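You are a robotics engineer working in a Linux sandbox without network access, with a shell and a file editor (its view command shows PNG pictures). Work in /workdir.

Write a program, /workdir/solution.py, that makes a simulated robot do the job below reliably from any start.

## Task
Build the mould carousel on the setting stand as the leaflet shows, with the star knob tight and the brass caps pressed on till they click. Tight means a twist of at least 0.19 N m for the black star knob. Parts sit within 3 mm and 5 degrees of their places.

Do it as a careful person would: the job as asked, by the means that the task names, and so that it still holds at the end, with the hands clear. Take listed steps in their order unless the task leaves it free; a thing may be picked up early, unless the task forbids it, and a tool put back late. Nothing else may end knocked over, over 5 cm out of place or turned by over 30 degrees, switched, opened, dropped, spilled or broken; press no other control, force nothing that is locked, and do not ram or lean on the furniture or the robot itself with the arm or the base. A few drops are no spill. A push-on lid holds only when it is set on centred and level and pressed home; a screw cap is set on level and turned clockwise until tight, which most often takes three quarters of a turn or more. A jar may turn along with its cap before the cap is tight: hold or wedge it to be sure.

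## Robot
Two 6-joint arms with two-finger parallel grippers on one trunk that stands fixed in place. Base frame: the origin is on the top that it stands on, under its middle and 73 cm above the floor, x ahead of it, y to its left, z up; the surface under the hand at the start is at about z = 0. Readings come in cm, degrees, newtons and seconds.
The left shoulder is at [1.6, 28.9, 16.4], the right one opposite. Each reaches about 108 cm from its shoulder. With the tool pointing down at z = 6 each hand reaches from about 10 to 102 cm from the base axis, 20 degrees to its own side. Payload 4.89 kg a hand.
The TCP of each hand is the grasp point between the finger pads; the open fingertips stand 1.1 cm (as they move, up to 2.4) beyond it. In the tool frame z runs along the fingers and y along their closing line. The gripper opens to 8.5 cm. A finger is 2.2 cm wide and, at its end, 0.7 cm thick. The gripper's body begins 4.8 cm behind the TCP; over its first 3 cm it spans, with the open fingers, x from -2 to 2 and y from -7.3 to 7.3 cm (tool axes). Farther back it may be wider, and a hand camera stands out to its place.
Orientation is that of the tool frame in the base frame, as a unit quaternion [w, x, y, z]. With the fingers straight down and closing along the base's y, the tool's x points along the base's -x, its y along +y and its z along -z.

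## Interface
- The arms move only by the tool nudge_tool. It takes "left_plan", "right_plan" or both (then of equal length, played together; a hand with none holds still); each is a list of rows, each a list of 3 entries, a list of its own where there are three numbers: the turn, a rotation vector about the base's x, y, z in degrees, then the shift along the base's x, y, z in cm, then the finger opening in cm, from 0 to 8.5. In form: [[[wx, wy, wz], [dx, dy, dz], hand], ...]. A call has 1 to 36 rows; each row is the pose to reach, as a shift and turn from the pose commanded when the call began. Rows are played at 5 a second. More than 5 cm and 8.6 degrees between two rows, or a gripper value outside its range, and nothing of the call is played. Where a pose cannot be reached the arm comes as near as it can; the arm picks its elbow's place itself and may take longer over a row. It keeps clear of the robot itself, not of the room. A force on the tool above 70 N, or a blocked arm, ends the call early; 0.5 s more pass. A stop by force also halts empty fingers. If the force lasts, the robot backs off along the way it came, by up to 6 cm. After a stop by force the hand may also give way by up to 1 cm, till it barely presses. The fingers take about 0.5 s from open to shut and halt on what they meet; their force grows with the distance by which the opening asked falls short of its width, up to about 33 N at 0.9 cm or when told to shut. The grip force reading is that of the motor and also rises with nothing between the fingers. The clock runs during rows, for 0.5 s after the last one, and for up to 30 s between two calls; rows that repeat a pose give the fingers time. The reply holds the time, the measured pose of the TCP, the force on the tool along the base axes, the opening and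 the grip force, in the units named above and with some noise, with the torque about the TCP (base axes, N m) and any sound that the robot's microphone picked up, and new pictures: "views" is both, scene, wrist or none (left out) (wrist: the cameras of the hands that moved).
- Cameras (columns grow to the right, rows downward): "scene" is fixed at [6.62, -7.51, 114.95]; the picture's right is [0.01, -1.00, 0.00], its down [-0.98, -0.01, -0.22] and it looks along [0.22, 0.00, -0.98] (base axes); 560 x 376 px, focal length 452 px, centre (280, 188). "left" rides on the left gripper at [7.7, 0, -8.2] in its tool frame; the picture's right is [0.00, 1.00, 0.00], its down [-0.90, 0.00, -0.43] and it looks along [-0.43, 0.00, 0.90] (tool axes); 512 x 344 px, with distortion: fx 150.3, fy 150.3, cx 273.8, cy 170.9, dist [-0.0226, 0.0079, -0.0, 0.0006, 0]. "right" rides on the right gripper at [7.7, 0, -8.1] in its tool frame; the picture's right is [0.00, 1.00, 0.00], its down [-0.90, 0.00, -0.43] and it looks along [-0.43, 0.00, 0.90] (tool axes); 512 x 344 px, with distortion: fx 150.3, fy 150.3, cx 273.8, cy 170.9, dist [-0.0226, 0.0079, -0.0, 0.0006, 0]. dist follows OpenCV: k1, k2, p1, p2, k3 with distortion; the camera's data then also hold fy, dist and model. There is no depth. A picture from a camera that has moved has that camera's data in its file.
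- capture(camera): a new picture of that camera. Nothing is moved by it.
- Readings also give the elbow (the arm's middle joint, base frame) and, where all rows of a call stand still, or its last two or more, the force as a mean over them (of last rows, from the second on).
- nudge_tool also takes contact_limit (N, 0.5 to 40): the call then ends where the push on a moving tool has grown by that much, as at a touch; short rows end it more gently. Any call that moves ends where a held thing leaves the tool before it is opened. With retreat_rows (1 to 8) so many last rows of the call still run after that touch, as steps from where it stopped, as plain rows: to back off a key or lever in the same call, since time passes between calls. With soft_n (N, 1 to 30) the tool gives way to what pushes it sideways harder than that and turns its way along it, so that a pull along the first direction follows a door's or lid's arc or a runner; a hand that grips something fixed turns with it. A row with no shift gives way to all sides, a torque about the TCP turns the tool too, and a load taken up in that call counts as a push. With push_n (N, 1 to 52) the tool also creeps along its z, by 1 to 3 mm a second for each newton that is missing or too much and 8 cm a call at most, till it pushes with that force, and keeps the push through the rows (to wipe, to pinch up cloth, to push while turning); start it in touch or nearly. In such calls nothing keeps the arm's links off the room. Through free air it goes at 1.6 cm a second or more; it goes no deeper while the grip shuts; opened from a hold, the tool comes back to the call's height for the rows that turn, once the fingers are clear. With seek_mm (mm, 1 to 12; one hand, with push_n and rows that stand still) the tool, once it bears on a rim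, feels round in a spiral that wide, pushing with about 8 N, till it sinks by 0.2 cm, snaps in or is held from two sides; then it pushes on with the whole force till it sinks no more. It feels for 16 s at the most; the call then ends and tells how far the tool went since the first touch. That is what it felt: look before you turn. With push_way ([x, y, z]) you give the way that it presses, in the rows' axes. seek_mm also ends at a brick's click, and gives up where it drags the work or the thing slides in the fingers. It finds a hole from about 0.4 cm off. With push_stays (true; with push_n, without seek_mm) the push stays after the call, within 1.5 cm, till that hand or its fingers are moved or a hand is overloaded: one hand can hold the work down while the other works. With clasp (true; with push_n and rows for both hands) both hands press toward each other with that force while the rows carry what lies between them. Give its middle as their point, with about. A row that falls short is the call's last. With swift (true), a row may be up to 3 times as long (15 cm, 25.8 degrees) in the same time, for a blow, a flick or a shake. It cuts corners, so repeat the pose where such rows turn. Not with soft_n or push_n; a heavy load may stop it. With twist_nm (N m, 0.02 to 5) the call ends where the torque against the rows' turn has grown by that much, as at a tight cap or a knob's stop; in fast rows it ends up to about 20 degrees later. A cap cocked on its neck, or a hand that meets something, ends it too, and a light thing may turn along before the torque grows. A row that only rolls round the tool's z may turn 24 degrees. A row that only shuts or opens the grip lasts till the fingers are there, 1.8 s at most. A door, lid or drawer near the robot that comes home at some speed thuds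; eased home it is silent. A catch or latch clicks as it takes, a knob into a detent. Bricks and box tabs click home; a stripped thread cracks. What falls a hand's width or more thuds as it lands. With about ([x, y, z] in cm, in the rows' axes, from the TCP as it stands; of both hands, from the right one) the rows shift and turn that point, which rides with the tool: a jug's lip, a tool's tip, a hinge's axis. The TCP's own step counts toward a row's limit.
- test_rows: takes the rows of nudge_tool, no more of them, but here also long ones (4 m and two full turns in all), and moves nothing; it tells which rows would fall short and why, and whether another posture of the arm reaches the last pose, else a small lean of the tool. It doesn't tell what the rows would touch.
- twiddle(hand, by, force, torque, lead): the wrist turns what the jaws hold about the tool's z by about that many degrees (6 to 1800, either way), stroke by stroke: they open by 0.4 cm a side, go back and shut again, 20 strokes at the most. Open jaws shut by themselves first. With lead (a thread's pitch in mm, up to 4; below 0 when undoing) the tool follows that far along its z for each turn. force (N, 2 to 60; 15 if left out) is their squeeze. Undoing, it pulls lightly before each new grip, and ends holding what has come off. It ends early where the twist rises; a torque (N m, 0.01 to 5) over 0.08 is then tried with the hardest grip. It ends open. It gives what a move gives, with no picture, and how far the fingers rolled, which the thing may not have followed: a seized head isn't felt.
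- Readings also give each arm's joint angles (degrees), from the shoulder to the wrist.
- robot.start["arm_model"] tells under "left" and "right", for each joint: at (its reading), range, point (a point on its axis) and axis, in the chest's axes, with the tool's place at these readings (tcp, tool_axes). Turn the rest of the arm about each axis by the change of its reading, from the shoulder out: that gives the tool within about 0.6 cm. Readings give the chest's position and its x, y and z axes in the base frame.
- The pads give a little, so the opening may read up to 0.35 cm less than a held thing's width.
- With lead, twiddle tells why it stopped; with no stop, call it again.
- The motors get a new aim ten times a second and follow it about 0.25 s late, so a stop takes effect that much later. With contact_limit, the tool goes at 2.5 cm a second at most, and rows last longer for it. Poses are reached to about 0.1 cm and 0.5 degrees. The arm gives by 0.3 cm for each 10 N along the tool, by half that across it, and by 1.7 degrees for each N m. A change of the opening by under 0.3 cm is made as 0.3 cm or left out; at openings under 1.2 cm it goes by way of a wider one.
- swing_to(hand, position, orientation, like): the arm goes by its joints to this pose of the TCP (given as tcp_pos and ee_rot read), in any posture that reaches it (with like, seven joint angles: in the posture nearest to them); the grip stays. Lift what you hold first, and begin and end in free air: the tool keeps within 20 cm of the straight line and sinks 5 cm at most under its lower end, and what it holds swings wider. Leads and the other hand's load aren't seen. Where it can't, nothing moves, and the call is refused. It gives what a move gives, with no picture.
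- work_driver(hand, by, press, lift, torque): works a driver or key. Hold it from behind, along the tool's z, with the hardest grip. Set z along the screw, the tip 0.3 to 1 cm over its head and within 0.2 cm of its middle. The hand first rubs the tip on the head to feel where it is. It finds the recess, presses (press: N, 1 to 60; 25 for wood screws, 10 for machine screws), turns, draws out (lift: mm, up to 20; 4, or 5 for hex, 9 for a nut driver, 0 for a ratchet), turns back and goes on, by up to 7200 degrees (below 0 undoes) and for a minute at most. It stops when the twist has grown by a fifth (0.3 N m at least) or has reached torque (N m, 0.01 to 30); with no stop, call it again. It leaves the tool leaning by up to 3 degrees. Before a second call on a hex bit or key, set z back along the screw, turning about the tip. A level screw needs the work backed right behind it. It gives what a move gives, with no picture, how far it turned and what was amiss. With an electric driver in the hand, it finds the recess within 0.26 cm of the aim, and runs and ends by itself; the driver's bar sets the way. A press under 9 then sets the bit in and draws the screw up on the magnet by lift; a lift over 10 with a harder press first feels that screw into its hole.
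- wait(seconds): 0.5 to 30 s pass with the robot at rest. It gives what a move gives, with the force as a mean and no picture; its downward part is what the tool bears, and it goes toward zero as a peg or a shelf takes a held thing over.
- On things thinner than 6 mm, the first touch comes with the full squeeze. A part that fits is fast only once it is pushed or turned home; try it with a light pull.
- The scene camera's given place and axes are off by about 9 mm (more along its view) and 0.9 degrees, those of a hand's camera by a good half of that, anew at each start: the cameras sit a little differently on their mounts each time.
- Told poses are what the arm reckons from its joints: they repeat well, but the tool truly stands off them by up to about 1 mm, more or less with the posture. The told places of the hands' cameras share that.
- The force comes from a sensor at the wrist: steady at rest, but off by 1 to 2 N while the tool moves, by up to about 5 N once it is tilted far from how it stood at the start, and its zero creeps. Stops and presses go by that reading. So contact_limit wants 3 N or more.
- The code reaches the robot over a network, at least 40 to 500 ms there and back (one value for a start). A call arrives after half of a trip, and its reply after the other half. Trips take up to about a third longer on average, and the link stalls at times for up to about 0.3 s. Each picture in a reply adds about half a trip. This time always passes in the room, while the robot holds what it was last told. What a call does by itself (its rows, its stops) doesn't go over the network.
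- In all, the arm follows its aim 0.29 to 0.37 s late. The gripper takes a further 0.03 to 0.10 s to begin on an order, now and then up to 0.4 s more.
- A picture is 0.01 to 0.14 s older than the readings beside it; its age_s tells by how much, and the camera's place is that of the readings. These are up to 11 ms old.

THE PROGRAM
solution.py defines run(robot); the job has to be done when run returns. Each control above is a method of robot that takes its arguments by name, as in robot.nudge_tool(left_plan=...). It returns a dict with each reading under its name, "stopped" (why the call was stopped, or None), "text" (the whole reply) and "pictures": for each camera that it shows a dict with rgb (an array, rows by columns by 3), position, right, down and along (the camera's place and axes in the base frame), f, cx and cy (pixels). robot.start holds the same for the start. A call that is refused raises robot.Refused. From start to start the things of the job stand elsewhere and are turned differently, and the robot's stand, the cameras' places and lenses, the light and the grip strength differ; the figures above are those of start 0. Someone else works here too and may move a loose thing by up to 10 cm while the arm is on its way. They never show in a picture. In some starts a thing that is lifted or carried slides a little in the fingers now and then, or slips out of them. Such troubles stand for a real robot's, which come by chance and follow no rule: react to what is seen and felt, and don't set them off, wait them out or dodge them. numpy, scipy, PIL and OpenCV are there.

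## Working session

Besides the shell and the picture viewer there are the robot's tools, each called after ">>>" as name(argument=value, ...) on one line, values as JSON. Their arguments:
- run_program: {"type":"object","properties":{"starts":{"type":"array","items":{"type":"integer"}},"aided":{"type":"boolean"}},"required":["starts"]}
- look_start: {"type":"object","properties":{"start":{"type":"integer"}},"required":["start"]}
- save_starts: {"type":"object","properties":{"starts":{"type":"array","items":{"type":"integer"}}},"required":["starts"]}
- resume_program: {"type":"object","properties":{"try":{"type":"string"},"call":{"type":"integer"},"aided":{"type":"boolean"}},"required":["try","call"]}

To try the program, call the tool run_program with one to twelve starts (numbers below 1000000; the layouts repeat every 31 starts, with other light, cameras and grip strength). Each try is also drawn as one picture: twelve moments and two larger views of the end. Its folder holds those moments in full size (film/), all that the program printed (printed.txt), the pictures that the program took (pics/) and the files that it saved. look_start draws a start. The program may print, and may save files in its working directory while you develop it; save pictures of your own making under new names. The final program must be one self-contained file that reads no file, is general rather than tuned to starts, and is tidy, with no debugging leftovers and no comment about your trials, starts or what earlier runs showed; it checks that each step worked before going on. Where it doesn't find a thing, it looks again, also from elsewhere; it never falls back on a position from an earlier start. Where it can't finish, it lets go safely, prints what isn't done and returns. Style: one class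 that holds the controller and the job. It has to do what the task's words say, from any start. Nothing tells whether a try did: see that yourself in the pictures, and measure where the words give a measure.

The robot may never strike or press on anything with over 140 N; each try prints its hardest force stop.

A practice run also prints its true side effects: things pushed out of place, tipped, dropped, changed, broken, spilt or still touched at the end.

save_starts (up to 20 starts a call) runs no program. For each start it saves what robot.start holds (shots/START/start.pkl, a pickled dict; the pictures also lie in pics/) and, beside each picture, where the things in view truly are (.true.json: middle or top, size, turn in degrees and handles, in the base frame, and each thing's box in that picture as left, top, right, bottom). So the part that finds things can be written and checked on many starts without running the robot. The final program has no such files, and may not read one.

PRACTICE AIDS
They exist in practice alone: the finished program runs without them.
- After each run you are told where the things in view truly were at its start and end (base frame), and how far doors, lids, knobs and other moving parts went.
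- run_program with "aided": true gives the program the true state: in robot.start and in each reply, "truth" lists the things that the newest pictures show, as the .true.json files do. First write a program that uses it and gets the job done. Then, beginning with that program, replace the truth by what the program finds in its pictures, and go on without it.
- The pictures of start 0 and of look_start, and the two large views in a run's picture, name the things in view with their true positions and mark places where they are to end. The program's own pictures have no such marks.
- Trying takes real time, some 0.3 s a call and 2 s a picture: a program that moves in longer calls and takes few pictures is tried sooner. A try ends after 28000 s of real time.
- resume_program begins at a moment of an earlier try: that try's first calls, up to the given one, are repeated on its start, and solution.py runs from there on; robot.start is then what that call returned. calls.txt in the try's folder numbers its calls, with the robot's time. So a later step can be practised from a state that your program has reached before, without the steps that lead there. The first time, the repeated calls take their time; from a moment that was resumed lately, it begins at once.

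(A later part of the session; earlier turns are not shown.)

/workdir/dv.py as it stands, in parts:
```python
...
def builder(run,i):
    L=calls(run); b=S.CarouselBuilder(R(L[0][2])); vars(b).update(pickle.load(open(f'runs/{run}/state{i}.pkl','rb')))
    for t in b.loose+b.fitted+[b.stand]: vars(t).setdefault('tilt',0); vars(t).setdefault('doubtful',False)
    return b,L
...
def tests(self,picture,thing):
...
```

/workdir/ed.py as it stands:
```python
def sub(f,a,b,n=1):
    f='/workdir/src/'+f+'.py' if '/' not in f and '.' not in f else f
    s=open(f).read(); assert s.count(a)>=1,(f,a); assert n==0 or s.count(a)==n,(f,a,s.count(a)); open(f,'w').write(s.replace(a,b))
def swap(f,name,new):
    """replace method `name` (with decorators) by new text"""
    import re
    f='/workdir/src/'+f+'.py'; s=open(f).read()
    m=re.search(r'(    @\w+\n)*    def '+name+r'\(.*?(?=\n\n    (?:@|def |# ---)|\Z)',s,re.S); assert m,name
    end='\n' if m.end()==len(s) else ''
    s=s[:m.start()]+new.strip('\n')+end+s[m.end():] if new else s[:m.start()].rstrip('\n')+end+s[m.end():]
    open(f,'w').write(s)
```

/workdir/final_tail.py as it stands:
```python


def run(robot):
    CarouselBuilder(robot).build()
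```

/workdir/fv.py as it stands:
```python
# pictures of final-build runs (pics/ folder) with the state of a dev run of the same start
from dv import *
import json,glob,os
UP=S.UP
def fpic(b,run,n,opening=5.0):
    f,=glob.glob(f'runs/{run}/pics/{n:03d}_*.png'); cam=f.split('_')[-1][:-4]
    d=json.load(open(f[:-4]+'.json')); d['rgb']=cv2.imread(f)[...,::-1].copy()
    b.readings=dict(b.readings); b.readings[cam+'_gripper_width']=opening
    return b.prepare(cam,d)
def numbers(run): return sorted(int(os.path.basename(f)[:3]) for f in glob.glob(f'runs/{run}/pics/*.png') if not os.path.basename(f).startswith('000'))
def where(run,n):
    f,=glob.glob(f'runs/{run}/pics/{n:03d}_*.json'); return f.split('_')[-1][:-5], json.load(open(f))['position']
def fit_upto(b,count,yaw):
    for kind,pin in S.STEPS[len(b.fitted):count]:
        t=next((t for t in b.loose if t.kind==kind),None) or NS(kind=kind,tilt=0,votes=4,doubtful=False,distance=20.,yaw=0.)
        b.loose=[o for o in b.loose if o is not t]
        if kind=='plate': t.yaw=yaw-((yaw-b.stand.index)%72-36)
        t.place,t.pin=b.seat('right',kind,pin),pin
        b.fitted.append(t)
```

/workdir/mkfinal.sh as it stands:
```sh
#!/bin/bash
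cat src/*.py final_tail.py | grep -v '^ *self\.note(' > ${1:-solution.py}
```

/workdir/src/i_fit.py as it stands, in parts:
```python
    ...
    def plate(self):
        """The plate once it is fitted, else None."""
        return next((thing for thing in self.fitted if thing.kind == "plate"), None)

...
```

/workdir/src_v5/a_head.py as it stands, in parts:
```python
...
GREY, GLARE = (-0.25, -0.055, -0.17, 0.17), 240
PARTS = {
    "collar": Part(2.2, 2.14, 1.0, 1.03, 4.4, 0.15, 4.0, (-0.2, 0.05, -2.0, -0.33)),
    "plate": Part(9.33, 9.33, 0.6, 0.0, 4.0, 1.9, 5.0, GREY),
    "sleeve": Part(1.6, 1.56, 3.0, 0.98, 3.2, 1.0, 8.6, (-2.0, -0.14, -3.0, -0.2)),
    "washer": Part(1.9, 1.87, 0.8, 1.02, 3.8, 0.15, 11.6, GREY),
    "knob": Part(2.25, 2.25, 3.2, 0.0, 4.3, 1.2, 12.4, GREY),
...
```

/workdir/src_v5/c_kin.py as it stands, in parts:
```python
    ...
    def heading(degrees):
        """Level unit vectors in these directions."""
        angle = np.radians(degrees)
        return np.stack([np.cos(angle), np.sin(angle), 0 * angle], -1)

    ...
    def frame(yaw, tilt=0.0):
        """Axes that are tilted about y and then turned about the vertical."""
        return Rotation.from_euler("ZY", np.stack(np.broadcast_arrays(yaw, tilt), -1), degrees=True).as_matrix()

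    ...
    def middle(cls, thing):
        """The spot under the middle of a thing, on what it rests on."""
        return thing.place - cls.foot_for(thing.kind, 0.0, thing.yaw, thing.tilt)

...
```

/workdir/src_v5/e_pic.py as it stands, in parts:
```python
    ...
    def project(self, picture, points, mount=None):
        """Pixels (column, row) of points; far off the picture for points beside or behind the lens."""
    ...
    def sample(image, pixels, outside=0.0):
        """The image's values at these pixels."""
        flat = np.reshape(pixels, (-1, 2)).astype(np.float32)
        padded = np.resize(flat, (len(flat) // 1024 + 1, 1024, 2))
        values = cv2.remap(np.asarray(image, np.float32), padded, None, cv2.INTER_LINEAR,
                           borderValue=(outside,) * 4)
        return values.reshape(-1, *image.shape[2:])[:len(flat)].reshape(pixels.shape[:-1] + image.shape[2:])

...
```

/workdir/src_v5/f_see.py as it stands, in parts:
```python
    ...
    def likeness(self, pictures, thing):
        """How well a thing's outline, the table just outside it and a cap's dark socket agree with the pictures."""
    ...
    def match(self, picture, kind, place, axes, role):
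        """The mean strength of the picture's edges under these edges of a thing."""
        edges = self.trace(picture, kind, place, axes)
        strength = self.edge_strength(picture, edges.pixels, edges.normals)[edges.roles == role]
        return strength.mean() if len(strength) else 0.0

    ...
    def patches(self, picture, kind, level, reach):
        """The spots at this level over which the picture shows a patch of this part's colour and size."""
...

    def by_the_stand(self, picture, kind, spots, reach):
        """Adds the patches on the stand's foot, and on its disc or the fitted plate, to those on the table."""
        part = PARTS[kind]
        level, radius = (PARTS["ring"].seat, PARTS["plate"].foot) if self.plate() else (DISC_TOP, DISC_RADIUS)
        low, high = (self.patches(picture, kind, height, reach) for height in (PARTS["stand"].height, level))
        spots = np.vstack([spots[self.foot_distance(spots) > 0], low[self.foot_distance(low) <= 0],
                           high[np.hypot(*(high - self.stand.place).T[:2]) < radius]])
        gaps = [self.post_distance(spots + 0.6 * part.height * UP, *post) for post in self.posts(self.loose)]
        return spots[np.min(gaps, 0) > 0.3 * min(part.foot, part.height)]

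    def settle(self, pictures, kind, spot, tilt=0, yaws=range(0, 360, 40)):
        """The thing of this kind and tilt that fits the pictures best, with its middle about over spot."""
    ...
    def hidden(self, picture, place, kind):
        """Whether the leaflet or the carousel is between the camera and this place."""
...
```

View /workdir/tmp/a.png

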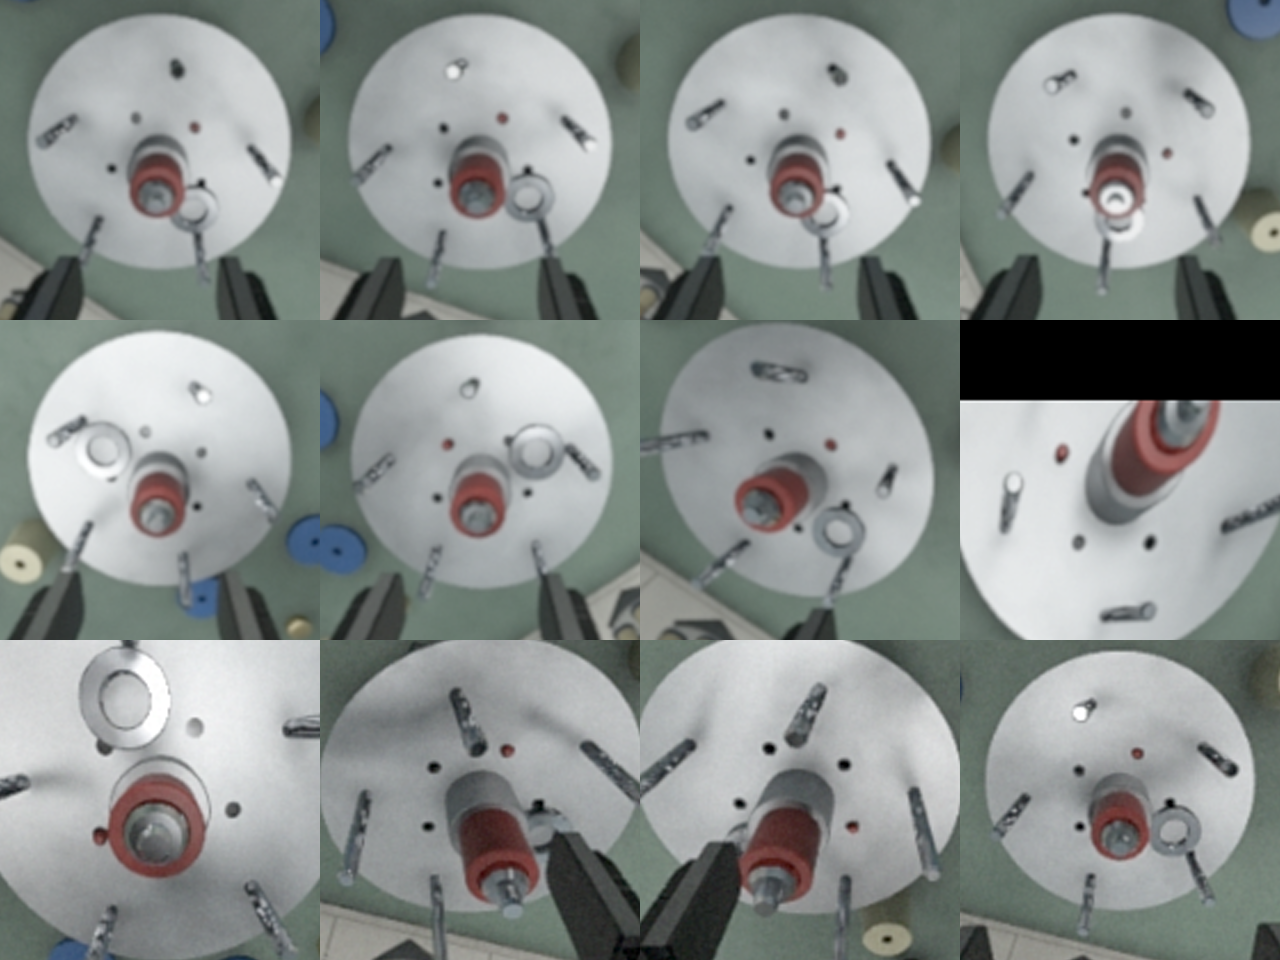

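```bash
cd /workdir && cat > tmp/p.py <<'EOF'
import sys; sys.path.insert(0,'/workdir')
from ed import *
sub('f_see','''        low, high = (self.patches(picture, kind, height, reach) for height in (PARTS["stand"].height, level))
''','''        low, high = (self.patches(picture, kind, height, reach) for height in (PARTS["stand"].height, level))
        if self.blends_in(kind, level):
            high = self.grey_patches(picture, kind, level)
''')
sub('f_see','''    def by_the_stand(self''','''    def blends_in(self, kind, level):
        """Whether a part at this level rests on the fitted plate and is of the same grey."""
        return PARTS[kind].colour == GREY and self.plate() is not None and level > PARTS["plate"].seat

    def grey_patches(self, picture, kind, level):
        """The spots on the plate where a patch of this part's size differs most in brightness from what is round it."""
        part, offsets, outward = PARTS[kind], np.arange(-9, 9.1, 0.25), self.heading(np.arange(0, 360, 20.0))
        spots = self.stand.place + np.stack(np.broadcast_arrays(offsets[:, None], offsets, level), -1)
        face, around = (self.sample(picture.tone.mean(2), self.project(
            picture, spots[:, :, None] + 0.65 * part.height * UP + radius * outward), 1.0)
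            for radius in ((part.top + part.bore) / 2, part.foot + 0.6))
        response = np.quantile(np.abs(np.log(face / around)), 0.3, axis=-1)
        return spots[(response == ndimage.maximum_filter(response, 15)) & (response > 0.02)]

    def by_the_stand(self''')
EOF
python3 tmp/p.py; ./mkfinal.sh; cat > t_a.py <<'EOF'
from fv import *
import warnings; warnings.simplefilter('ignore')
run='053_start157'
b,L=builder('054_start157',1); fit_upto(b,3,-92)
N=[n for n in numbers(run) if n>185]
near=[n for n in N if np.hypot(*(np.array(where(run,n)[1][:2])-b.stand.place[:2]))<16]
true=np.array([36.6,3.3,5.6])
for n in near[:22]:
    p=fpic(b,run,n)
    sp=b.by_the_stand(p,'washer',np.zeros((0,3)),40); sp=[s for s in sp if s[2]>5 and not b.hidden(p,s,'washer')]
    print(n,np.array(where(run,n)[1]),'hidden' if b.hidden(p,true,'washer') else '')
    for s in sp:
        for tilt in (0,90):
            t=b.settle([p],'washer',s,tilt); e=np.linalg.norm(b.middle(t)-true)
            print('    ',tilt,'TRUE' if e<.4 and not tilt else 'false',round(np.linalg.norm(s-true),2),tests(b,p,t)[:80],round(float(b.match(p,'washer',t.place,b.frame(t.yaw,t.tilt),S.MARK)),2), round(float(b.likeness([p],t)),2))
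EOF
python3 t_a.py
```

```text
189 [30.27 -6.15 29.23] 
     0 false 9.45 share=1.00 face=0.76 inner=0.69 table=0.39 carr=0.61 edge=0.05 shade=0.05 hole=- 0.19 0.16
     90 false 9.45 share=1.00 face=1.00 inner=1.00 table=0.56 carr=0.44 edge=0.69 shade=0.44 hole=- 0.0 0.37
     0 false 7.16 share=1.00 face=0.74 inner=0.65 table=0.32 carr=0.59 edge=0.15 shade=-0.19 hole= 0.4 0.33
     90 false 7.16 share=1.00 face=1.00 inner=0.91 table=0.12 carr=0.88 edge=0.47 shade=-0.04 hole= 0.66 0.53
     0 false 11.18 share=1.00 face=1.00 inner=1.00 table=0.20 carr=0.80 edge=0.09 shade=-0.02 hole= 0.13 0.26
     90 false 11.18 share=1.00 face=1.00 inner=1.00 table=0.57 carr=0.43 edge=0.63 shade=0.47 hole=0 0.0 0.39
     0 false 4.53 share=1.00 face=0.99 inner=0.98 table=0.00 carr=0.83 edge=0.11 shade=0.05 hole=- 0.17 0.21
     90 false 4.53 share=1.00 face=1.00 inner=0.89 table=0.00 carr=0.76 edge=0.45 shade=0.00 hole=- 0.23 0.32
     0 false 8.66 share=1.00 face=1.00 inner=1.00 table=0.00 carr=1.00 edge=0.06 shade=0.00 hole=- 0.14 0.16
     90 false 8.66 share=1.00 face=1.00 inner=1.00 table=0.00 carr=1.00 edge=0.15 shade=-0.02 hole= 0.35 0.27
     0 false 3.39 share=0.74 face=0.99 inner=1.00 table=0.00 carr=1.00 edge=0.47 shade=-0.09 hole= 0.28 0.3
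     90 false 3.39 share=0.84 face=1.00 inner=1.00 table=0.29 carr=0.71 edge=0.59 shade=-0.32 hole= 0.0 0.57
     0 false 11.87 share=1.00 face=0.75 inner=0.67 table=0.42 carr=0.58 edge=0.10 shade=-0.24 hole= 0.34 0.28
     90 false 11.87 share=1.00 face=1.00 inner=0.99 table=0.13 carr=0.87 edge=0.49 shade=-0.24 hole= 0.59 0.53
     0 false 3.66 share=1.00 face=1.00 inner=1.00 table=0.23 carr=0.77 edge=0.31 shade=0.09 hole=- 0.2 0.34
     90 false 3.66 share=1.00 face=1.00 inner=0.95 table=0.40 carr=0.60 edge=0.53 shade=-0.25 hole= 0.0 0.54
     0 false 10.38 share=1.00 face=1.00 inner=1.00 table=0.27 carr=0.73 edge=0.09 shade=0.08 hole=- 0.04 0.25
     90 false 10.38 share=1.00 face=1.00 inner=1.00 table=0.44 carr=0.56 edge=0.37 shade=0.31 hole=- 0.0 0.32
     0 false 8.46 share=0.89 face=0.76 inner=0.78 table=0.27 carr=0.73 edge=0.20 shade=-0.18 hole= 0.33 0.3
     90 false 8.46 share=0.75 face=1.00 inner=1.00 table=0.04 carr=0.96 edge=0.56 shade=-0.35 hole= 0.0 0.55
200 [28.86 -4.12 29.2 ] 
     0 false 11.48 share=1.00 face=0.76 inner=0.69 table=0.38 carr=0.62 edge=0.11 shade=0.02 hole=- 0.22 0.2
     90 false 11.48 share=1.00 face=0.31 inner=0.40 table=0.38 carr=0.62 edge=0.50 shade=-0.44 hole= 0.64 0.44
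     0 false 6.94 share=1.00 face=0.82 inner=0.71 table=0.38 carr=0.62 edge=0.10 shade=-0.27 hole= 0.33 0.32
     90 false 6.94 share=1.00 face=1.00 inner=1.00 table=0.00 carr=1.00 edge=0.32 shade=-0.09 hole= 0.0 0.46
     0 false 10.06 share=1.00 face=1.00 inner=1.00 table=0.00 carr=1.00 edge=0.06 shade=0.03 hole=- 0.05 0.13
     90 false 10.06 share=1.00 face=1.00 inner=1.00 table=0.00 carr=1.00 edge=0.09 shade=-0.01 hole= 0.0 0.24
     0 TRUE 0.34 share=1.00 face=1.00 inner=0.96 table=0.00 carr=0.85 edge=0.49 shade=-0.22 hole= 0.36 0.44
     90 false 0.34 share=1.00 face=1.00 inner=1.00 table=0.00 carr=1.00 edge=0.41 shade=-0.32 hole= 0.48 0.44
     0 false 11.83 share=1.00 face=0.71 inner=0.63 table=0.44 carr=0.56 edge=0.06 shade=-0.11 hole= 0.32 0.26
     90 false 11.83 share=1.00 face=1.00 inner=0.93 table=0.12 carr=0.88 edge=0.45 shade=-0.28 hole= 0.0 0.49
     0 false 3.39 share=0.79 face=0.73 inner=0.72 table=0.36 carr=0.64 edge=0.09 shade=-0.13 hole= 0.36 0.3
     90 false 3.39 share=0.53 face=1.00 inner=1.00 table=0.00 carr=1.00 edge=0.62 shade=-0.44 hole= 0.64 0.62
     0 false 3.87 share=0.77 face=1.00 inner=1.00 table=0.15 carr=0.85 edge=0.31 shade=0.03 hole=- 0.12 0.31
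     90 false 3.87 share=0.37 face=1.00 inner=1.00 table=0.00 carr=1.00 edge=0.71 shade=-0.59 hole= 0.72 0.71
     0 false 8.46 share=0.90 face=0.76 inner=0.80 table=0.20 carr=0.80 edge=0.16 shade=-0.22 hole= 0.33 0.26
     90 false 8.46 share=1.00 face=1.00 inner=1.00 table=0.35 carr=0.65 edge=0.47 shade=-0.28 hole= 0.0 0.5
211 [31.19 -7.09 29.23] 
     0 false 11.48 share=1.00 face=0.77 inner=0.67 table=0.38 carr=0.62 edge=0.07 shade=0.22 hole=- 0.23 0.22
     90 false 11.48 share=1.00 face=0.35 inner=0.44 table=0.38 carr=0.62 edge=0.36 shade=-0.36 hole= 0.65 0.43
     0 false 9.26 share=1.00 face=0.74 inner=0.67 table=0.41 carr=0.59 edge=0.06 shade=0.13 hole=- 0.22 0.16
     90 false 9.26 share=1.00 face=1.00 inner=1.00 table=0.53 carr=0.47 edge=0.66 shade=0.43 hole=0 0.0 0.37
     0 false 7.16 share=1.00 face=0.78 inner=0.67 table=0.26 carr=0.59 edge=0.27 shade=-0.34 hole= 0.42 0.33
     90 false 7.16 share=1.00 face=0.99 inner=0.77 table=0.14 carr=0.86 edge=0.56 shade=-0.02 hole= 0.73 0.54
     0 false 3.21 share=0.83 face=1.00 inner=1.00 table=0.17 carr=0.83 edge=0.44 shade=-0.13 hole= 0.31 0.39
     90 false 3.21 share=1.00 face=0.95 inner=0.86 table=0.11 carr=0.89 edge=0.35 shade=0.03 hole=- 0.59 0.41
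     0 false 11.94 share=1.00 face=0.76 inner=0.67 table=0.39 carr=0.61 edge=0.11 shade=-0.25 hole= 0.35 0.29
     90 false 11.94 share=1.00 face=1.00 inner=1.00 table=0.48 carr=0.52 edge=0.44 shade=0.35 hole=0 0.0 0.43
     0 false 3.6 share=1.00 face=1.00 inner=0.98 table=0.26 carr=0.74 edge=0.29 shade=0.12 hole=- 0.2 0.36
     90 false 3.6 share=1.00 face=1.00 inner=1.00 table=0.43 carr=0.57 edge=0.54 shade=-0.33 hole= 0.54 0.63
     0 false 10.38 share=1.00 face=1.00 inner=1.00 table=0.27 carr=0.73 edge=0.10 shade=0.04 hole=- 0.04 0.23
     90 false 10.38 share=1.00 face=1.00 inner=1.00 table=0.46 carr=0.54 edge=0.40 shade=0.32 hole=- 0.0 0.36
     0 false 8.46 share=1.00 face=0.82 inner=0.73 table=0.39 carr=0.61 edge=0.22 shade=-0.10 hole= 0.26 0.3
     90 false 8.46 share=0.80 face=1.00 inner=1.00 table=0.08 carr=0.92 edge=0.55 shade=-0.32 hole= 0.59 0.52
222 [34.27 -8.49 29.21] 
     0 false 7.16 share=1.00 face=0.81 inner=0.71 table=0.15 carr=0.61 edge=0.19 shade=-0.13 hole= 0.43 0.33
     90 false 7.16 share=0.84 face=1.00 inner=1.00 table=0.25 carr=0.75 edge=0.68 shade=-0.45 hole= 0.0 0.65
     0 false 11.29 share=1.00 face=1.00 inner=1.00 table=0.24 carr=0.76 edge=0.21 shade=-0.03 hole= 0.17 0.29
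     90 false 11.29 share=1.00 face=1.00 inner=1.00 table=0.56 carr=0.44 edge=0.64 shade=0.43 hole=- 0.0 0.38
     0 false 5.75 share=1.00 face=0.99 inner=1.00 table=0.00 carr=0.88 edge=0.06 shade=0.02 hole=- 0.09 0.16
     90 false 5.75 share=1.00 face=1.00 inner=1.00 table=0.00 carr=1.00 edge=0.25 shade=-0.11 hole= 0.0 0.35
     0 false 11.46 share=1.00 face=1.00 inner=1.00 table=0.19 carr=0.81 edge=0.06 shade=0.07 hole=- 0.05 0.2
     90 false 11.46 share=1.00 face=1.00 inner=1.00 table=0.18 carr=0.82 edge=0.10 shade=0.10 hole=- 0.0 0.24
     0 false 3.26 share=1.00 face=1.00 inner=1.00 table=0.27 carr=0.73 edge=0.45 shade=0.08 hole=- 0.27 0.43
     90 false 3.26 share=1.00 face=1.00 inner=1.00 table=0.32 carr=0.68 edge=0.46 shade=-0.32 hole= 0.0 0.58
     0 false 13.01 share=1.00 face=0.81 inner=0.71 table=0.36 carr=0.64 edge=0.10 shade=-0.07 hole= 0.24 0.23
     90 false 13.01 share=1.00 face=0.34 inner=0.52 table=0.38 carr=0.62 edge=0.26 shade=-0.50 hole= 0.62 0.41
     0 false 3.6 share=1.00 face=0.99 inner=0.95 table=0.30 carr=0.70 edge=0.28 shade=0.04 hole=- 0.26 0.38
     90 false 3.6 share=1.00 face=1.00 inner=1.00 table=0.43 carr=0.57 edge=0.66 shade=-0.38 hole= 0.0 0.63
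     0 false 8.5 share=1.00 face=0.74 inner=0.66 table=0.41 carr=0.59 edge=0.09 shade=-0.14 hole= 0.34 0.29
     90 false 8.5 share=1.00 face=1.00 inner=1.00 table=0.14 carr=0.86 edge=0.59 shade=-0.33 hole= 0.68 0.58
224 [43.19  1.47 29.16] 
     0 false 11.29 share=0.77 face=0.84 inner=0.82 table=0.00 carr=0.78 edge=0.29 shade=-0.09 hole= 0.24 0.26
     90 false 11.29 share=1.00 face=1.00 inner=0.92 table=0.05 carr=0.63 edge=0.44 shade=-0.12 hole= 0.0 0.43
     0 false 12.28 share=1.00 face=0.78 inner=0.71 table=0.34 carr=0.55 edge=0.08 shade=0.17 hole=- 0.22 0.22
     90 false 12.28 share=1.00 face=0.45 inner=0.47 table=0.26 carr=0.47 edge=0.21 shade=0.02 hole=0 0.28 0.21
     0 false 9.3 share=1.00 face=1.00 inner=1.00 table=0.00 carr=1.00 edge=0.08 shade=-0.01 hole= 0.14 0.17
     90 false 9.3 share=1.00 face=1.00 inner=1.00 table=0.00 carr=1.00 edge=0.14 shade=-0.05 hole= 0.33 0.25
     0 TRUE 0.59 share=1.00 face=1.00 inner=1.00 table=0.00 carr=1.00 edge=0.40 shade=0.03 hole=0 0.42 0.4
     90 false 0.59 share=1.00 face=1.00 inner=1.00 table=0.00 carr=1.00 edge=0.37 shade=-0.19 hole= 0.42 0.39
     0 false 11.83 share=1.00 face=0.73 inner=0.64 table=0.41 carr=0.59 edge=0.12 shade=0.02 hole=- 0.34 0.26
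     90 false 11.83 share=1.00 face=0.99 inner=0.85 table=0.25 carr=0.75 edge=0.35 shade=-0.20 hole= 0.45 0.41
     0 false 3.58 share=1.00 face=0.78 inner=0.70 table=0.39 carr=0.61 edge=0.08 shade=-0.11 hole= 0.33 0.29
     90 false 3.58 share=1.00 face=1.00 inner=1.00 table=0.03 carr=0.97 edge=0.60 shade=-0.28 hole= 0.6 0.52
     0 false 8.58 share=1.00 face=1.00 inner=1.00 table=0.21 carr=0.79 edge=0.07 shade=0.02 hole=- 0.1 0.25
     90 false 8.58 share=1.00 face=1.00 inner=1.00 table=0.13 carr=0.87 edge=0.17 shade=-0.02 hole= 0.12 0.24
228 [30.14  4.18 29.27] 
     0 false 11.29 share=1.00 face=0.72 inner=0.64 table=0.30 carr=0.56 edge=0.16 shade=0.01 hole=- 0.28 0.22
     90 false 11.29 share=1.00 face=1.00 inner=1.00 table=0.47 carr=0.53 edge=0.45 shade=0.24 hole=0 0.0 0.39
     0 false 7.18 share=1.00 face=1.00 inner=1.00 table=0.20 carr=0.80 edge=0.10 shade=0.04 hole=- 0.14 0.27
     90 false 7.18 share=1.00 face=1.00 inner=1.00 table=0.05 carr=0.95 edge=0.14 shade=-0.02 hole= 0.0 0.26
     0 false 4.41 share=1.00 face=1.00 inner=1.00 table=0.00 carr=0.94 edge=0.17 shade=0.08 hole=0 0.08 0.18
     90 false 4.41 share=1.00 face=0.91 inner=0.85 table=0.00 carr=0.95 edge=0.16 shade=-0.02 hole= 0.17 0.25
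     0 false 6.44 share=1.00 face=0.94 inner=0.88 table=0.00 carr=0.80 edge=0.11 shade=0.04 hole=- 0.17 0.21
     90 false 6.44 share=1.00 face=1.00 inner=1.00 table=0.00 carr=0.80 edge=0.47 shade=0.16 hole=- 0.0 0.38
     0 false 3.88 share=1.00 face=1.00 inner=1.00 table=0.22 carr=0.78 edge=0.22 shade=0.13 hole=- 0.09 0.23
     90 false 3.88 share=1.00 face=1.00 inner=1.00 table=0.55 carr=0.45 edge=0.64 shade=0.36 hole=0 0.0 0.38
     0 TRUE 0.46 share=1.00 face=1.00 inner=1.00 table=0.00 carr=1.00 edge=0.48 shade=-0.24 hole= 0.43 0.44
     90 false 0.46 share=1.00 face=1.00 inner=1.00 table=0.00 carr=1.00 edge=0.26 shade=-0.04 hole= 0.41 0.38
     0 false 11.81 share=0.86 face=0.86 inner=0.96 table=0.17 carr=0.83 edge=0.28 shade=-0.10 hole= 0.16 0.24
     90 false 11.81 share=1.00 face=1.00 inner=0.99 table=0.43 carr=0.57 edge=0.38 shade=-0.18 hole= 0.33 0.47
     0 false 3.75 share=1.00 face=0.74 inner=0.66 table=0.41 carr=0.59 edge=0.12 shade=-0.06 hole= 0.34 0.3
     90 false 3.75 share=1.00 face=1.00 inner=1.00 table=0.11 carr=0.89 edge=0.59 shade=-0.29 hole= 0.61 0.57
     0 false 7.82 share=0.68 face=0.80 inner=0.91 table=0.21 carr=0.79 edge=0.16 shade=-0.04 hole= 0.14 0.25
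     90 false 7.82 share=0.31 face=1.00 inner=1.00 table=0.00 carr=1.00 edge=0.53 shade=-0.25 hole= 0.0 0.37
230 [26.5   1.03 29.36] 
     0 false 6.73 share=1.00 face=1.00 inner=1.00 table=0.22 carr=0.78 edge=0.19 shade=0.04 hole=- 0.2 0.34
     90 false 6.73 share=1.00 face=1.00 inner=1.00 table=0.60 carr=0.40 edge=0.66 shade=0.39 hole=- 0.0 0.57
     0 false 11.57 share=1.00 face=0.99 inner=0.89 table=0.26 carr=0.74 edge=0.13 shade=-0.04 hole= 0.18 0.26
     90 false 11.57 share=1.00 face=1.00 inner=1.00 table=0.00 carr=1.00 edge=0.48 shade=-0.23 hole= 0.0 0.37
     0 TRUE 0.26 share=1.00 face=1.00 inner=1.00 table=0.00 carr=1.00 edge=0.46 shade=-0.17 hole= 0.48 0.48
     90 false 0.26 share=1.00 face=1.00 inner=1.00 table=0.00 carr=1.00 edge=0.45 shade=-0.19 hole= 0.0 0.46
     0 false 11.81 share=1.00 face=0.69 inner=0.59 table=0.39 carr=0.61 edge=0.07 shade=-0.17 hole= 0.26 0.2
     90 false 11.81 share=1.00 face=1.00 inner=0.99 table=0.33 carr=0.67 edge=0.47 shade=-0.28 hole= 0.0 0.53
     0 false 3.15 share=1.00 face=0.73 inner=0.65 table=0.44 carr=0.56 edge=0.12 shade=0.00 hole=- 0.31 0.3
     90 false 3.15 share=0.80 face=1.00 inner=1.00 table=0.01 carr=0.99 edge=0.54 shade=-0.26 hole= 0.6 0.55
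     0 false 8.59 share=1.00 face=1.00 inner=0.99 table=0.26 carr=0.65 edge=0.41 shade=0.18 hole=- 0.15 0.33
     90 false 8.59 share=1.00 face=0.96 inner=0.83 table=0.42 carr=0.58 edge=0.32 shade=-0.12 hole= 0.48 0.46
232 [ 30.05 -10.25  29.22] hidden
     0 false 9.81 share=0.70 face=0.50 inner=0.70 table=0.36 carr=0.64 edge=0.02 shade=0.03 hole=- 0.19 0.13
     90 false 9.81 share=0.82 face=1.00 inner=1.00 table=0.55 carr=0.45 edge=0.69 shade=0.42 hole=0 0.0 0.36
     0 false 11.64 share=1.00 face=1.00 inner=1.00 table=0.20 carr=0.80 edge=0.20 shade=-0.02 hole= 0.17 0.3
     90 false 11.64 share=1.00 face=1.00 inner=1.00 table=0.60 carr=0.40 edge=0.69 shade=0.44 hole=- 0.0 0.58
     0 false 11.59 share=1.00 face=0.99 inner=0.82 table=0.33 carr=0.67 edge=0.19 shade=-0.20 hole= 0.24 0.35
     90 false 11.59 share=1.00 face=1.00 inner=1.00 table=0.55 carr=0.45 edge=0.65 shade=0.41 hole=- 0.0 0.39
     0 false 6.04 share=1.00 face=0.84 inner=0.76 table=0.36 carr=0.64 edge=0.07 shade=0.05 hole=- 0.25 0.24
     90 false 6.04 share=1.00 face=0.61 inner=0.62 table=0.39 carr=0.61 edge=0.06 shade=-0.04 hole= 0.0 0.21
     0 false 8.46 share=1.00 face=0.72 inner=0.63 table=0.43 carr=0.57 edge=0.08 shade=0.02 hole=- 0.31 0.26
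     90 false 8.46 share=1.00 face=1.00 inner=0.99 table=0.10 carr=0.90 edge=0.40 shade=-0.23 hole= 0.58 0.49
259 [37.45  1.05 23.07] 
     0 false 10.57 share=0.85 face=0.76 inner=0.81 table=0.22 carr=0.75 edge=0.13 shade=0.01 hole=- 0.29 0.24
     90 false 10.57 share=0.47 face=0.57 inner=1.00 table=0.00 carr=1.00 edge=0.18 shade=-0.03 hole= 0.0 0.4
     0 false 7.62 share=1.00 face=1.00 inner=1.00 table=0.15 carr=0.85 edge=0.20 shade=0.05 hole=- 0.22 0.31
     90 false 7.62 share=1.00 face=1.00 inner=1.00 table=0.26 carr=0.74 edge=0.43 shade=0.12 hole=- 0.0 0.37
     0 false 6.48 share=1.00 face=0.73 inner=0.62 table=0.09 carr=0.62 edge=0.13 shade=-0.23 hole= 0.37 0.27
     90 false 6.48 share=1.00 face=1.00 inner=1.00 table=0.27 carr=0.66 edge=0.75 shade=-0.42 hole= 0.0 0.77
     0 false 11.23 share=0.91 face=0.72 inner=0.69 table=0.27 carr=0.64 edge=0.11 shade=-0.06 hole= 0.27 0.21
     90 false 11.23 share=0.85 face=0.66 inner=0.72 table=0.27 carr=0.71 edge=0.25 shade=-0.21 hole= 0.29 0.38
     0 false 4.97 share=1.00 face=0.67 inner=0.68 table=0.00 carr=0.83 edge=0.12 shade=0.05 hole=- 0.28 0.22
     90 false 4.97 share=1.00 face=1.00 inner=1.00 table=0.00 carr=1.00 edge=0.15 shade=-0.01 hole= 0.44 0.37
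     0 false 3.41 share=1.00 face=1.00 inner=1.00 table=0.17 carr=0.83 edge=0.14 shade=0.13 hole=- 0.11 0.31
     90 false 3.41 share=1.00 face=1.00 inner=1.00 table=0.32 carr=0.68 edge=0.24 shade=0.35 hole=0 0.0 0.3
     0 TRUE 0.41 share=1.00 face=1.00 inner=1.00 table=0.00 carr=1.00 edge=0.57 shade=-0.13 hole= 0.47 0.53
     90 false 0.41 share=1.00 face=1.00 inner=1.00 table=0.00 carr=0.96 edge=0.28 shade=-0.15 hole= 0.44 0.35
< truncated lines 146-256 >
...e=0.43 carr=0.57 edge=0.16 shade=-0.14 hole= 0.24 0.28
     90 false 8.21 share=1.00 face=1.00 inner=0.99 table=0.21 carr=0.79 edge=0.47 shade=-0.16 hole= 0.59 0.57
275 [ 34.6  -10.48  29.05] hidden
     0 false 11.1 share=1.00 face=0.76 inner=0.71 table=0.39 carr=0.61 edge=0.10 shade=-0.19 hole= 0.38 0.34
     90 false 11.1 share=1.00 face=1.00 inner=1.00 table=0.00 carr=1.00 edge=0.61 shade=-0.29 hole= 0.73 0.57
     0 false 8.07 share=0.66 face=0.67 inner=1.00 table=0.21 carr=0.70 edge=0.15 shade=-0.01 hole= 0.08 0.21
     90 false 8.07 share=0.76 face=0.80 inner=1.00 table=0.35 carr=0.58 edge=0.23 shade=0.47 hole=0 0.0 0.3
     0 false 12.16 share=1.00 face=1.00 inner=1.00 table=0.20 carr=0.80 edge=0.08 shade=0.03 hole=- 0.07 0.25
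     90 false 12.16 share=1.00 face=1.00 inner=1.00 table=0.62 carr=0.38 edge=0.71 shade=0.58 hole=0 0.75 0.76
     0 false 12.23 share=1.00 face=1.00 inner=1.00 table=0.21 carr=0.79 edge=0.26 shade=-0.01 hole= 0.2 0.35
     90 false 12.23 share=1.00 face=1.00 inner=1.00 table=0.56 carr=0.44 edge=0.70 shade=0.54 hole=- 0.0 0.44
     0 false 7.01 share=0.67 face=0.67 inner=1.00 table=0.00 carr=1.00 edge=0.05 shade=0.02 hole=- 0.1 0.2
     90 false 7.01 share=0.50 face=0.56 inner=1.00 table=0.00 carr=1.00 edge=0.54 shade=-0.27 hole= 0.0 0.4
     0 false 10.37 share=0.69 face=0.44 inner=0.62 table=0.45 carr=0.55 edge=0.11 shade=0.14 hole=- 0.24 0.19
     90 false 10.37 share=0.53 face=0.56 inner=1.00 table=0.47 carr=0.53 edge=0.21 shade=0.37 hole=0 0.0 0.34
310 [40.67 -1.93 23.09] 
     0 false 7.85 share=1.00 face=0.56 inner=0.56 table=0.26 carr=0.50 edge=0.27 shade=-0.09 hole= 0.18 0.27
     90 false 7.85 share=1.00 face=1.00 inner=0.99 table=0.24 carr=0.41 edge=0.54 shade=-0.31 hole= 0.0 0.59
     0 false 6.95 share=1.00 face=1.00 inner=1.00 table=0.21 carr=0.70 edge=0.35 shade=0.03 hole=- 0.17 0.33
     90 false 6.95 share=1.00 face=1.00 inner=1.00 table=0.25 carr=0.61 edge=0.52 shade=-0.33 hole= 0.57 0.62
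     0 false 11.29 share=0.93 face=0.64 inner=0.62 table=0.00 carr=0.65 edge=0.15 shade=-0.19 hole= 0.32 0.24
     90 false 11.29 share=1.00 face=0.53 inner=0.52 table=0.00 carr=0.68 edge=0.12 shade=0.08 hole=0 0.0 0.33
     0 false 11.99 share=1.00 face=0.73 inner=0.65 table=0.38 carr=0.56 edge=0.10 shade=0.16 hole=0 0.21 0.2
     90 false 11.99 share=1.00 face=1.00 inner=1.00 table=0.40 carr=0.60 edge=0.30 shade=0.17 hole=0 0.0 0.3
     0 false 9.12 share=1.00 face=1.00 inner=1.00 table=0.00 carr=1.00 edge=0.10 shade=0.02 hole=- 0.06 0.11
     90 false 9.12 share=1.00 face=1.00 inner=1.00 table=0.00 carr=1.00 edge=0.07 shade=-0.02 hole= 0.07 0.17
     0 false 3.03 share=1.00 face=0.97 inner=1.00 table=0.09 carr=0.91 edge=0.24 shade=-0.14 hole= 0.19 0.3
     90 false 3.03 share=0.87 face=0.66 inner=0.77 table=0.14 carr=0.86 edge=0.51 shade=0.25 hole=- 0.6 0.49
     0 TRUE 0.45 share=1.00 face=1.00 inner=1.00 table=0.00 carr=1.00 edge=0.51 shade=-0.11 hole= 0.54 0.5
     90 false 0.45 share=1.00 face=1.00 inner=1.00 table=0.00 carr=0.96 edge=0.36 shade=-0.10 hole= 0.0 0.34
     0 false 11.87 share=1.00 face=0.74 inner=0.65 table=0.42 carr=0.58 edge=0.18 shade=0.08 hole=0 0.21 0.23
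     90 false 11.87 share=1.00 face=1.00 inner=0.92 table=0.15 carr=0.85 edge=0.39 shade=0.06 hole=- 0.49 0.42
     0 false 3.58 share=0.70 face=0.67 inner=0.96 table=0.04 carr=0.96 edge=0.04 shade=-0.22 hole= 0.18 0.2
     90 false 3.58 share=1.00 face=1.00 inner=1.00 table=0.05 carr=0.95 edge=0.48 shade=-0.34 hole= 0.69 0.58
     0 false 10.7 share=1.00 face=1.00 inner=1.00 table=0.24 carr=0.76 edge=0.20 shade=0.22 hole=- 0.09 0.21
     90 false 10.7 share=1.00 face=1.00 inner=1.00 table=0.51 carr=0.49 edge=0.56 shade=0.41 hole=- 0.0 0.38
     0 false 8.35 share=1.00 face=0.72 inner=0.65 table=0.41 carr=0.59 edge=0.05 shade=-0.06 hole= 0.24 0.21
     90 false 8.35 share=1.00 face=0.75 inner=0.71 table=0.32 carr=0.68 edge=0.29 shade=-0.31 hole= 0.29 0.28
312 [25.5 -5.2 23.2] 
     0 false 6.73 share=1.00 face=0.77 inner=0.67 table=0.38 carr=0.62 edge=0.07 shade=-0.09 hole= 0.33 0.29
     90 false 6.73 share=1.00 face=1.00 inner=1.00 table=0.00 carr=1.00 edge=0.52 shade=-0.28 hole= 0.47 0.45
     0 false 11.1 share=1.00 face=1.00 inner=1.00 table=0.00 carr=1.00 edge=0.23 shade=-0.12 hole= 0.23 0.26
     90 false 11.1 share=1.00 face=1.00 inner=1.00 table=0.14 carr=0.86 edge=0.23 shade=-0.05 hole= 0.22 0.31
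     0 false 4.99 share=1.00 face=1.00 inner=1.00 table=0.00 carr=1.00 edge=0.12 shade=0.04 hole=- 0.03 0.19
     90 false 4.99 share=1.00 face=1.00 inner=1.00 table=0.00 carr=1.00 edge=0.06 shade=0.01 hole=0 0.0 0.36
     0 false 12.13 share=0.95 face=1.00 inner=1.00 table=0.26 carr=0.74 edge=0.13 shade=0.20 hole=- 0.05 0.21
     90 false 12.13 share=0.69 face=1.00 inner=0.97 table=0.43 carr=0.57 edge=0.18 shade=0.16 hole=- 0.0 0.25
     0 false 3.33 share=1.00 face=1.00 inner=1.00 table=0.24 carr=0.76 edge=0.16 shade=0.21 hole=- 0.08 0.25
     90 false 3.33 share=1.00 face=1.00 inner=0.78 table=0.27 carr=0.73 edge=0.06 shade=-0.02 hole= 0.17 0.24
     0 TRUE 0.5 share=1.00 face=1.00 inner=1.00 table=0.00 carr=0.78 edge=0.30 shade=-0.08 hole= 0.42 0.41
     90 false 0.5 share=1.00 face=1.00 inner=1.00 table=0.00 carr=1.00 edge=0.42 shade=-0.29 hole= 0.0 0.38
     0 false 12.09 share=0.56 face=0.84 inner=0.90 table=0.14 carr=0.86 edge=0.34 shade=-0.18 hole= 0.33 0.33
     90 false 12.09 share=0.50 face=0.92 inner=0.87 table=0.16 carr=0.84 edge=0.41 shade=-0.21 hole= 0.0 0.34
     0 false 2.3 share=0.70 face=1.00 inner=0.90 table=0.00 carr=0.83 edge=0.51 shade=-0.24 hole= 0.25 0.39
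     90 false 2.3 share=0.77 face=1.00 inner=1.00 table=0.08 carr=0.92 edge=0.53 shade=-0.34 hole= 0.6 0.57
     0 false 4.12 share=0.53 face=0.84 inner=0.93 table=0.00 carr=0.88 edge=0.52 shade=0.02 hole=- 0.07 0.29
     90 false 4.12 share=0.10 face=0.39 inner=0.00 table=0.00 carr=0.80 edge=0.51 shade=-0.21 hole= 0.0 0.5
314 [ 42.13 -11.83  23.1 ] 
     0 false 10.75 share=0.40 face=1.00 inner=1.00 table=0.41 carr=0.59 edge=0.49 shade=0.33 hole=- 0.38 0.4
     90 false 10.75 share=0.18 face=1.00 inner=1.00 table=0.00 carr=1.00 edge=0.75 shade=-0.63 hole= 0.0 0.74
     0 false 8.48 unseen 0.0 0.0
     90 false 8.48 unseen 0.0 0.0
     0 false 6.74 share=0.51 face=1.00 inner=0.91 table=0.00 carr=0.51 edge=0.41 shade=0.12 hole=- 0.38 0.36
     90 false 6.74 share=0.41 face=0.73 inner=1.00 table=0.21 carr=0.62 edge=0.47 shade=-0.23 hole= 0.0 0.51
     0 false 6.78 share=0.38 face=1.00 inner=0.88 table=0.00 carr=1.00 edge=0.60 shade=0.23 hole=0 0.09 0.36
     90 false 6.78 share=0.45 face=1.00 inner=1.00 table=0.00 carr=0.62 edge=0.32 shade=0.43 hole=0 0.0 0.4
     0 false 13.05 share=1.00 face=0.73 inner=0.74 table=0.32 carr=0.68 edge=0.10 shade=0.12 hole=- 0.21 0.21
     90 false 13.05 share=1.00 face=1.00 inner=1.00 table=0.63 carr=0.37 edge=0.50 shade=0.48 hole=- 0.68 0.7
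     0 false 2.71 share=0.72 face=0.98 inner=0.83 table=0.35 carr=0.42 edge=0.37 shade=0.05 hole=- 0.32 0.44
     90 false 2.71 share=0.49 face=0.50 inner=0.63 table=0.25 carr=0.75 edge=0.14 shade=0.10 hole=0 0.52 0.38
     0 false 0.63 share=0.64 face=1.00 inner=0.95 table=0.00 carr=0.64 edge=0.44 shade=-0.19 hole= 0.28 0.41
     90 false 0.63 share=1.00 face=0.77 inner=0.82 table=0.00 carr=0.42 edge=0.49 shade=0.26 hole=0 0.54 0.48
     0 false 9.11 share=1.00 face=1.00 inner=1.00 table=0.00 carr=1.00 edge=0.33 shade=-0.14 hole= 0.26 0.3
     90 false 9.11 share=1.00 face=1.00 inner=1.00 table=0.00 carr=1.00 edge=0.70 shade=-0.47 hole= 0.73 0.68
     0 false 5.79 share=0.71 face=1.00 inner=1.00 table=0.00 carr=1.00 edge=0.20 shade=0.01 hole=- 0.24 0.27
     90 false 5.79 share=0.46 face=1.00 inner=1.00 table=0.00 carr=1.00 edge=0.07 shade=0.05 hole=1 0.26 0.31
     0 false 4.03 unseen 0.0 0.0
     90 false 4.03 unseen 0.0 0.0
316 [36.71 -8.54 29.26] 
     0 false 9.34 share=1.00 face=1.00 inner=1.00 table=0.23 carr=0.77 edge=0.09 shade=0.03 hole=- 0.04 0.25
     90 false 9.34 share=1.00 face=1.00 inner=1.00 table=0.39 carr=0.61 edge=0.60 shade=0.48 hole=- 0.0 0.35
     0 false 11.31 share=1.00 face=0.83 inner=0.71 table=0.38 carr=0.62 edge=0.11 shade=-0.24 hole= 0.38 0.35
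     90 false 11.31 share=1.00 face=1.00 inner=1.00 table=0.09 carr=0.91 edge=0.41 shade=-0.11 hole= 0.42 0.44
     0 false 7.48 share=1.00 face=1.00 inner=1.00 table=0.00 carr=1.00 edge=0.12 shade=-0.02 hole= 0.05 0.18
     90 false 7.48 share=1.00 face=0.91 inner=0.98 table=0.00 carr=1.00 edge=0.17 shade=-0.02 hole= 0.19 0.23
     0 false 4.04 share=0.83 face=1.00 inner=1.00 table=0.18 carr=0.82 edge=0.07 shade=0.05 hole=- 0.03 0.21
     90 false 4.04 share=0.83 face=1.00 inner=1.00 table=0.34 carr=0.66 edge=0.35 shade=0.03 hole=- 0.0 0.3
     0 false 12.28 share=1.00 face=0.73 inner=0.67 table=0.39 carr=0.61 edge=0.08 shade=-0.00 hole= 0.22 0.18
     90 false 12.28 share=1.00 face=1.00 inner=1.00 table=0.56 carr=0.44 edge=0.64 shade=0.46 hole=0 0.0 0.38
     0 false 3.26 share=1.00 face=1.00 inner=1.00 table=0.22 carr=0.78 edge=0.48 shade=0.12 hole=- 0.26 0.42
     90 false 3.26 share=1.00 face=1.00 inner=1.00 table=0.34 carr=0.66 edge=0.50 shade=-0.31 hole= 0.0 0.56
     0 false 12.07 share=1.00 face=1.00 inner=1.00 table=0.19 carr=0.81 edge=0.12 shade=0.06 hole=- 0.13 0.27
     90 false 12.07 share=1.00 face=1.00 inner=1.00 table=0.56 carr=0.44 edge=0.70 shade=0.52 hole=- 0.0 0.37
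     0 false 3.75 share=0.90 face=0.80 inner=0.82 table=0.20 carr=0.80 edge=0.11 shade=-0.21 hole= 0.36 0.3
     90 false 3.75 share=1.00 face=1.00 inner=1.00 table=0.47 carr=0.53 edge=0.69 shade=-0.29 hole= 0.0 0.72
     0 false 8.5 share=1.00 face=0.75 inner=0.67 table=0.41 carr=0.59 edge=0.07 shade=-0.05 hole= 0.34 0.29
     90 false 8.5 share=1.00 face=1.00 inner=1.00 table=0.11 carr=0.89 edge=0.44 shade=-0.29 hole= 0.0 0.51
319 [40.15  5.59 29.12] 
     0 false 8.11 share=1.00 face=1.00 inner=1.00 table=0.16 carr=0.84 edge=0.16 shade=0.05 hole=- 0.19 0.26
     90 false 8.11 share=1.00 face=0.72 inner=0.67 table=0.35 carr=0.65 edge=0.39 shade=-0.29 hole= 0.49 0.42
     0 false 6.94 share=1.00 face=0.80 inner=0.70 table=0.25 carr=0.60 edge=0.14 shade=-0.15 hole= 0.37 0.28
     90 false 6.94 share=1.00 face=1.00 inner=1.00 table=0.05 carr=0.95 edge=0.54 shade=-0.19 hole= 0.66 0.54
     0 false 10.46 share=1.00 face=1.00 inner=1.00 table=0.21 carr=0.60 edge=0.29 shade=0.05 hole=- 0.07 0.25
     90 false 10.46 share=1.00 face=0.96 inner=0.96 table=0.00 carr=0.61 edge=0.30 shade=-0.07 hole= 0.34 0.33
     0 false 5.15 share=1.00 face=1.00 inner=1.00 table=0.00 carr=1.00 edge=0.13 shade=-0.00 hole= 0.17 0.2
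     90 false 5.15 share=1.00 face=1.00 inner=1.00 table=0.00 carr=1.00 edge=0.23 shade=0.02 hole=- 0.0 0.33
     0 false 3.83 share=1.00 face=1.00 inner=1.00 table=0.25 carr=0.75 edge=0.09 shade=0.17 hole=- 0.03 0.25
     90 false 3.83 share=1.00 face=1.00 inner=1.00 table=0.53 carr=0.47 edge=0.66 shade=0.40 hole=0 0.0 0.37
     0 false 9.12 share=1.00 face=1.00 inner=0.92 table=0.00 carr=0.87 edge=0.09 shade=0.04 hole=- 0.07 0.18
     90 false 9.12 share=1.00 face=0.83 inner=0.77 table=0.00 carr=0.65 edge=0.07 shade=0.04 hole=- 0.31 0.25
     0 TRUE 0.26 share=1.00 face=1.00 inner=1.00 table=0.00 carr=1.00 edge=0.52 shade=-0.22 hole= 0.48 0.46
     90 false 0.26 share=1.00 face=1.00 inner=1.00 table=0.00 carr=1.00 edge=0.36 shade=-0.10 hole= 0.27 0.35
     0 false 11.54 share=0.89 face=0.76 inner=0.68 table=0.39 carr=0.61 edge=0.08 shade=-0.13 hole= 0.28 0.25
     90 false 11.54 share=0.76 face=1.00 inner=1.00 table=0.29 carr=0.71 edge=0.14 shade=-0.03 hole= 0.0 0.31
     0 false 4.76 share=1.00 face=1.00 inner=1.00 table=0.19 carr=0.81 edge=0.06 shade=0.09 hole=0 0.05 0.22
     90 false 4.76 share=1.00 face=1.00 inner=1.00 table=0.57 carr=0.43 edge=0.67 shade=0.38 hole=0 0.0 0.38
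     0 false 5.35 share=1.00 face=1.00 inner=1.00 table=0.21 carr=0.79 edge=0.06 shade=0.05 hole=- 0.02 0.18
     90 false 5.35 share=1.00 face=0.87 inner=0.82 table=0.26 carr=0.74 edge=0.03 shade=0.02 hole=0 0.25 0.17
     0 false 10.09 share=1.00 face=0.76 inner=0.65 table=0.43 carr=0.57 edge=0.06 shade=0.18 hole=- 0.21 0.19
     90 false 10.09 share=1.00 face=1.00 inner=1.00 table=0.50 carr=0.50 edge=0.48 shade=0.33 hole=- 0.0 0.36
     0 false 8.35 share=1.00 face=0.82 inner=0.70 table=0.39 carr=0.61 edge=0.09 shade=-0.16 hole= 0.3 0.29
     90 false 8.35 share=1.00 face=1.00 inner=1.00 table=0.07 carr=0.93 edge=0.55 shade=-0.18 hole= 0.43 0.44
321 [28.76  2.08 29.21] 
     0 false 9.56 share=1.00 face=1.00 inner=1.00 table=0.23 carr=0.77 edge=0.09 shade=0.04 hole=- 0.09 0.19
     90 false 9.56 share=1.00 face=1.00 inner=1.00 table=0.57 carr=0.43 edge=0.61 shade=0.35 hole=- 0.0 0.41
     0 false 7.57 share=1.00 face=1.00 inner=1.00 table=0.20 carr=0.80 edge=0.08 shade=0.03 hole=- 0.09 0.25
     90 false 7.57 share=1.00 face=1.00 inner=0.94 table=0.11 carr=0.89 edge=0.10 shade=-0.02 hole= 0.0 0.26
     0 false 11.38 share=1.00 face=0.72 inner=0.65 table=0.42 carr=0.58 edge=0.07 shade=-0.16 hole= 0.29 0.26
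     90 false 11.38 share=1.00 face=1.00 inner=1.00 table=0.52 carr=0.48 edge=0.49 shade=0.26 hole=0 0.0 0.45
     0 false 5.05 share=1.00 face=1.00 inner=1.00 table=0.22 carr=0.78 edge=0.05 shade=0.05 hole=- 0.02 0.21
     90 false 5.05 share=1.00 face=1.00 inner=1.00 table=0.56 carr=0.44 edge=0.69 shade=0.41 hole=0 0.0 0.38
     0 false 12.04 share=1.00 face=1.00 inner=1.00 table=0.27 carr=0.73 edge=0.09 shade=0.06 hole=- 0.03 0.23
     90 false 12.04 share=1.00 face=1.00 inner=1.00 table=0.46 carr=0.54 edge=0.35 shade=0.21 hole=- 0.0 0.32
     0 false 8.7 share=1.00 face=1.00 inner=0.97 table=0.00 carr=0.84 edge=0.10 shade=0.04 hole=- 0.08 0.2
     90 false 8.7 share=1.00 face=1.00 inner=1.00 table=0.00 carr=0.83 edge=0.07 shade=0.04 hole=- 0.0 0.21
     0 TRUE 0.46 share=1.00 face=1.00 inner=1.00 table=0.00 carr=1.00 edge=0.51 shade=-0.24 hole= 0.4 0.48
     90 false 0.46 share=1.00 face=1.00 inner=1.00 table=0.00 carr=1.00 edge=0.28 shade=-0.06 hole= 0.38 0.35
     0 false 3.46 share=1.00 face=1.00 inner=1.00 table=0.27 carr=0.73 edge=0.35 shade=0.16 hole=0 0.16 0.31
     90 false 3.46 share=1.00 face=1.00 inner=1.00 table=0.05 carr=0.95 edge=0.46 shade=0.04 hole=- 0.59 0.49
     0 false 11.8 share=0.87 face=0.72 inner=0.67 table=0.39 carr=0.61 edge=0.07 shade=-0.16 hole= 0.24 0.22
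     90 false 11.8 share=0.67 face=1.00 inner=1.00 table=0.02 carr=0.98 edge=0.44 shade=-0.18 hole= 0.0 0.41
     0 false 8.78 share=1.00 face=1.00 inner=1.00 table=0.23 carr=0.77 edge=0.30 shade=0.11 hole=- 0.17 0.3
     90 false 8.78 share=1.00 face=1.00 inner=0.99 table=0.49 carr=0.51 edge=0.36 shade=-0.14 hole= 0.0 0.54
     0 false 7.61 share=0.76 face=0.91 inner=0.94 table=0.11 carr=0.89 edge=0.22 shade=-0.11 hole= 0.29 0.28
     90 false 7.61 share=1.00 face=1.00 inner=1.00 table=0.40 carr=0.60 edge=0.49 shade=-0.24 hole= 0.0 0.52
```

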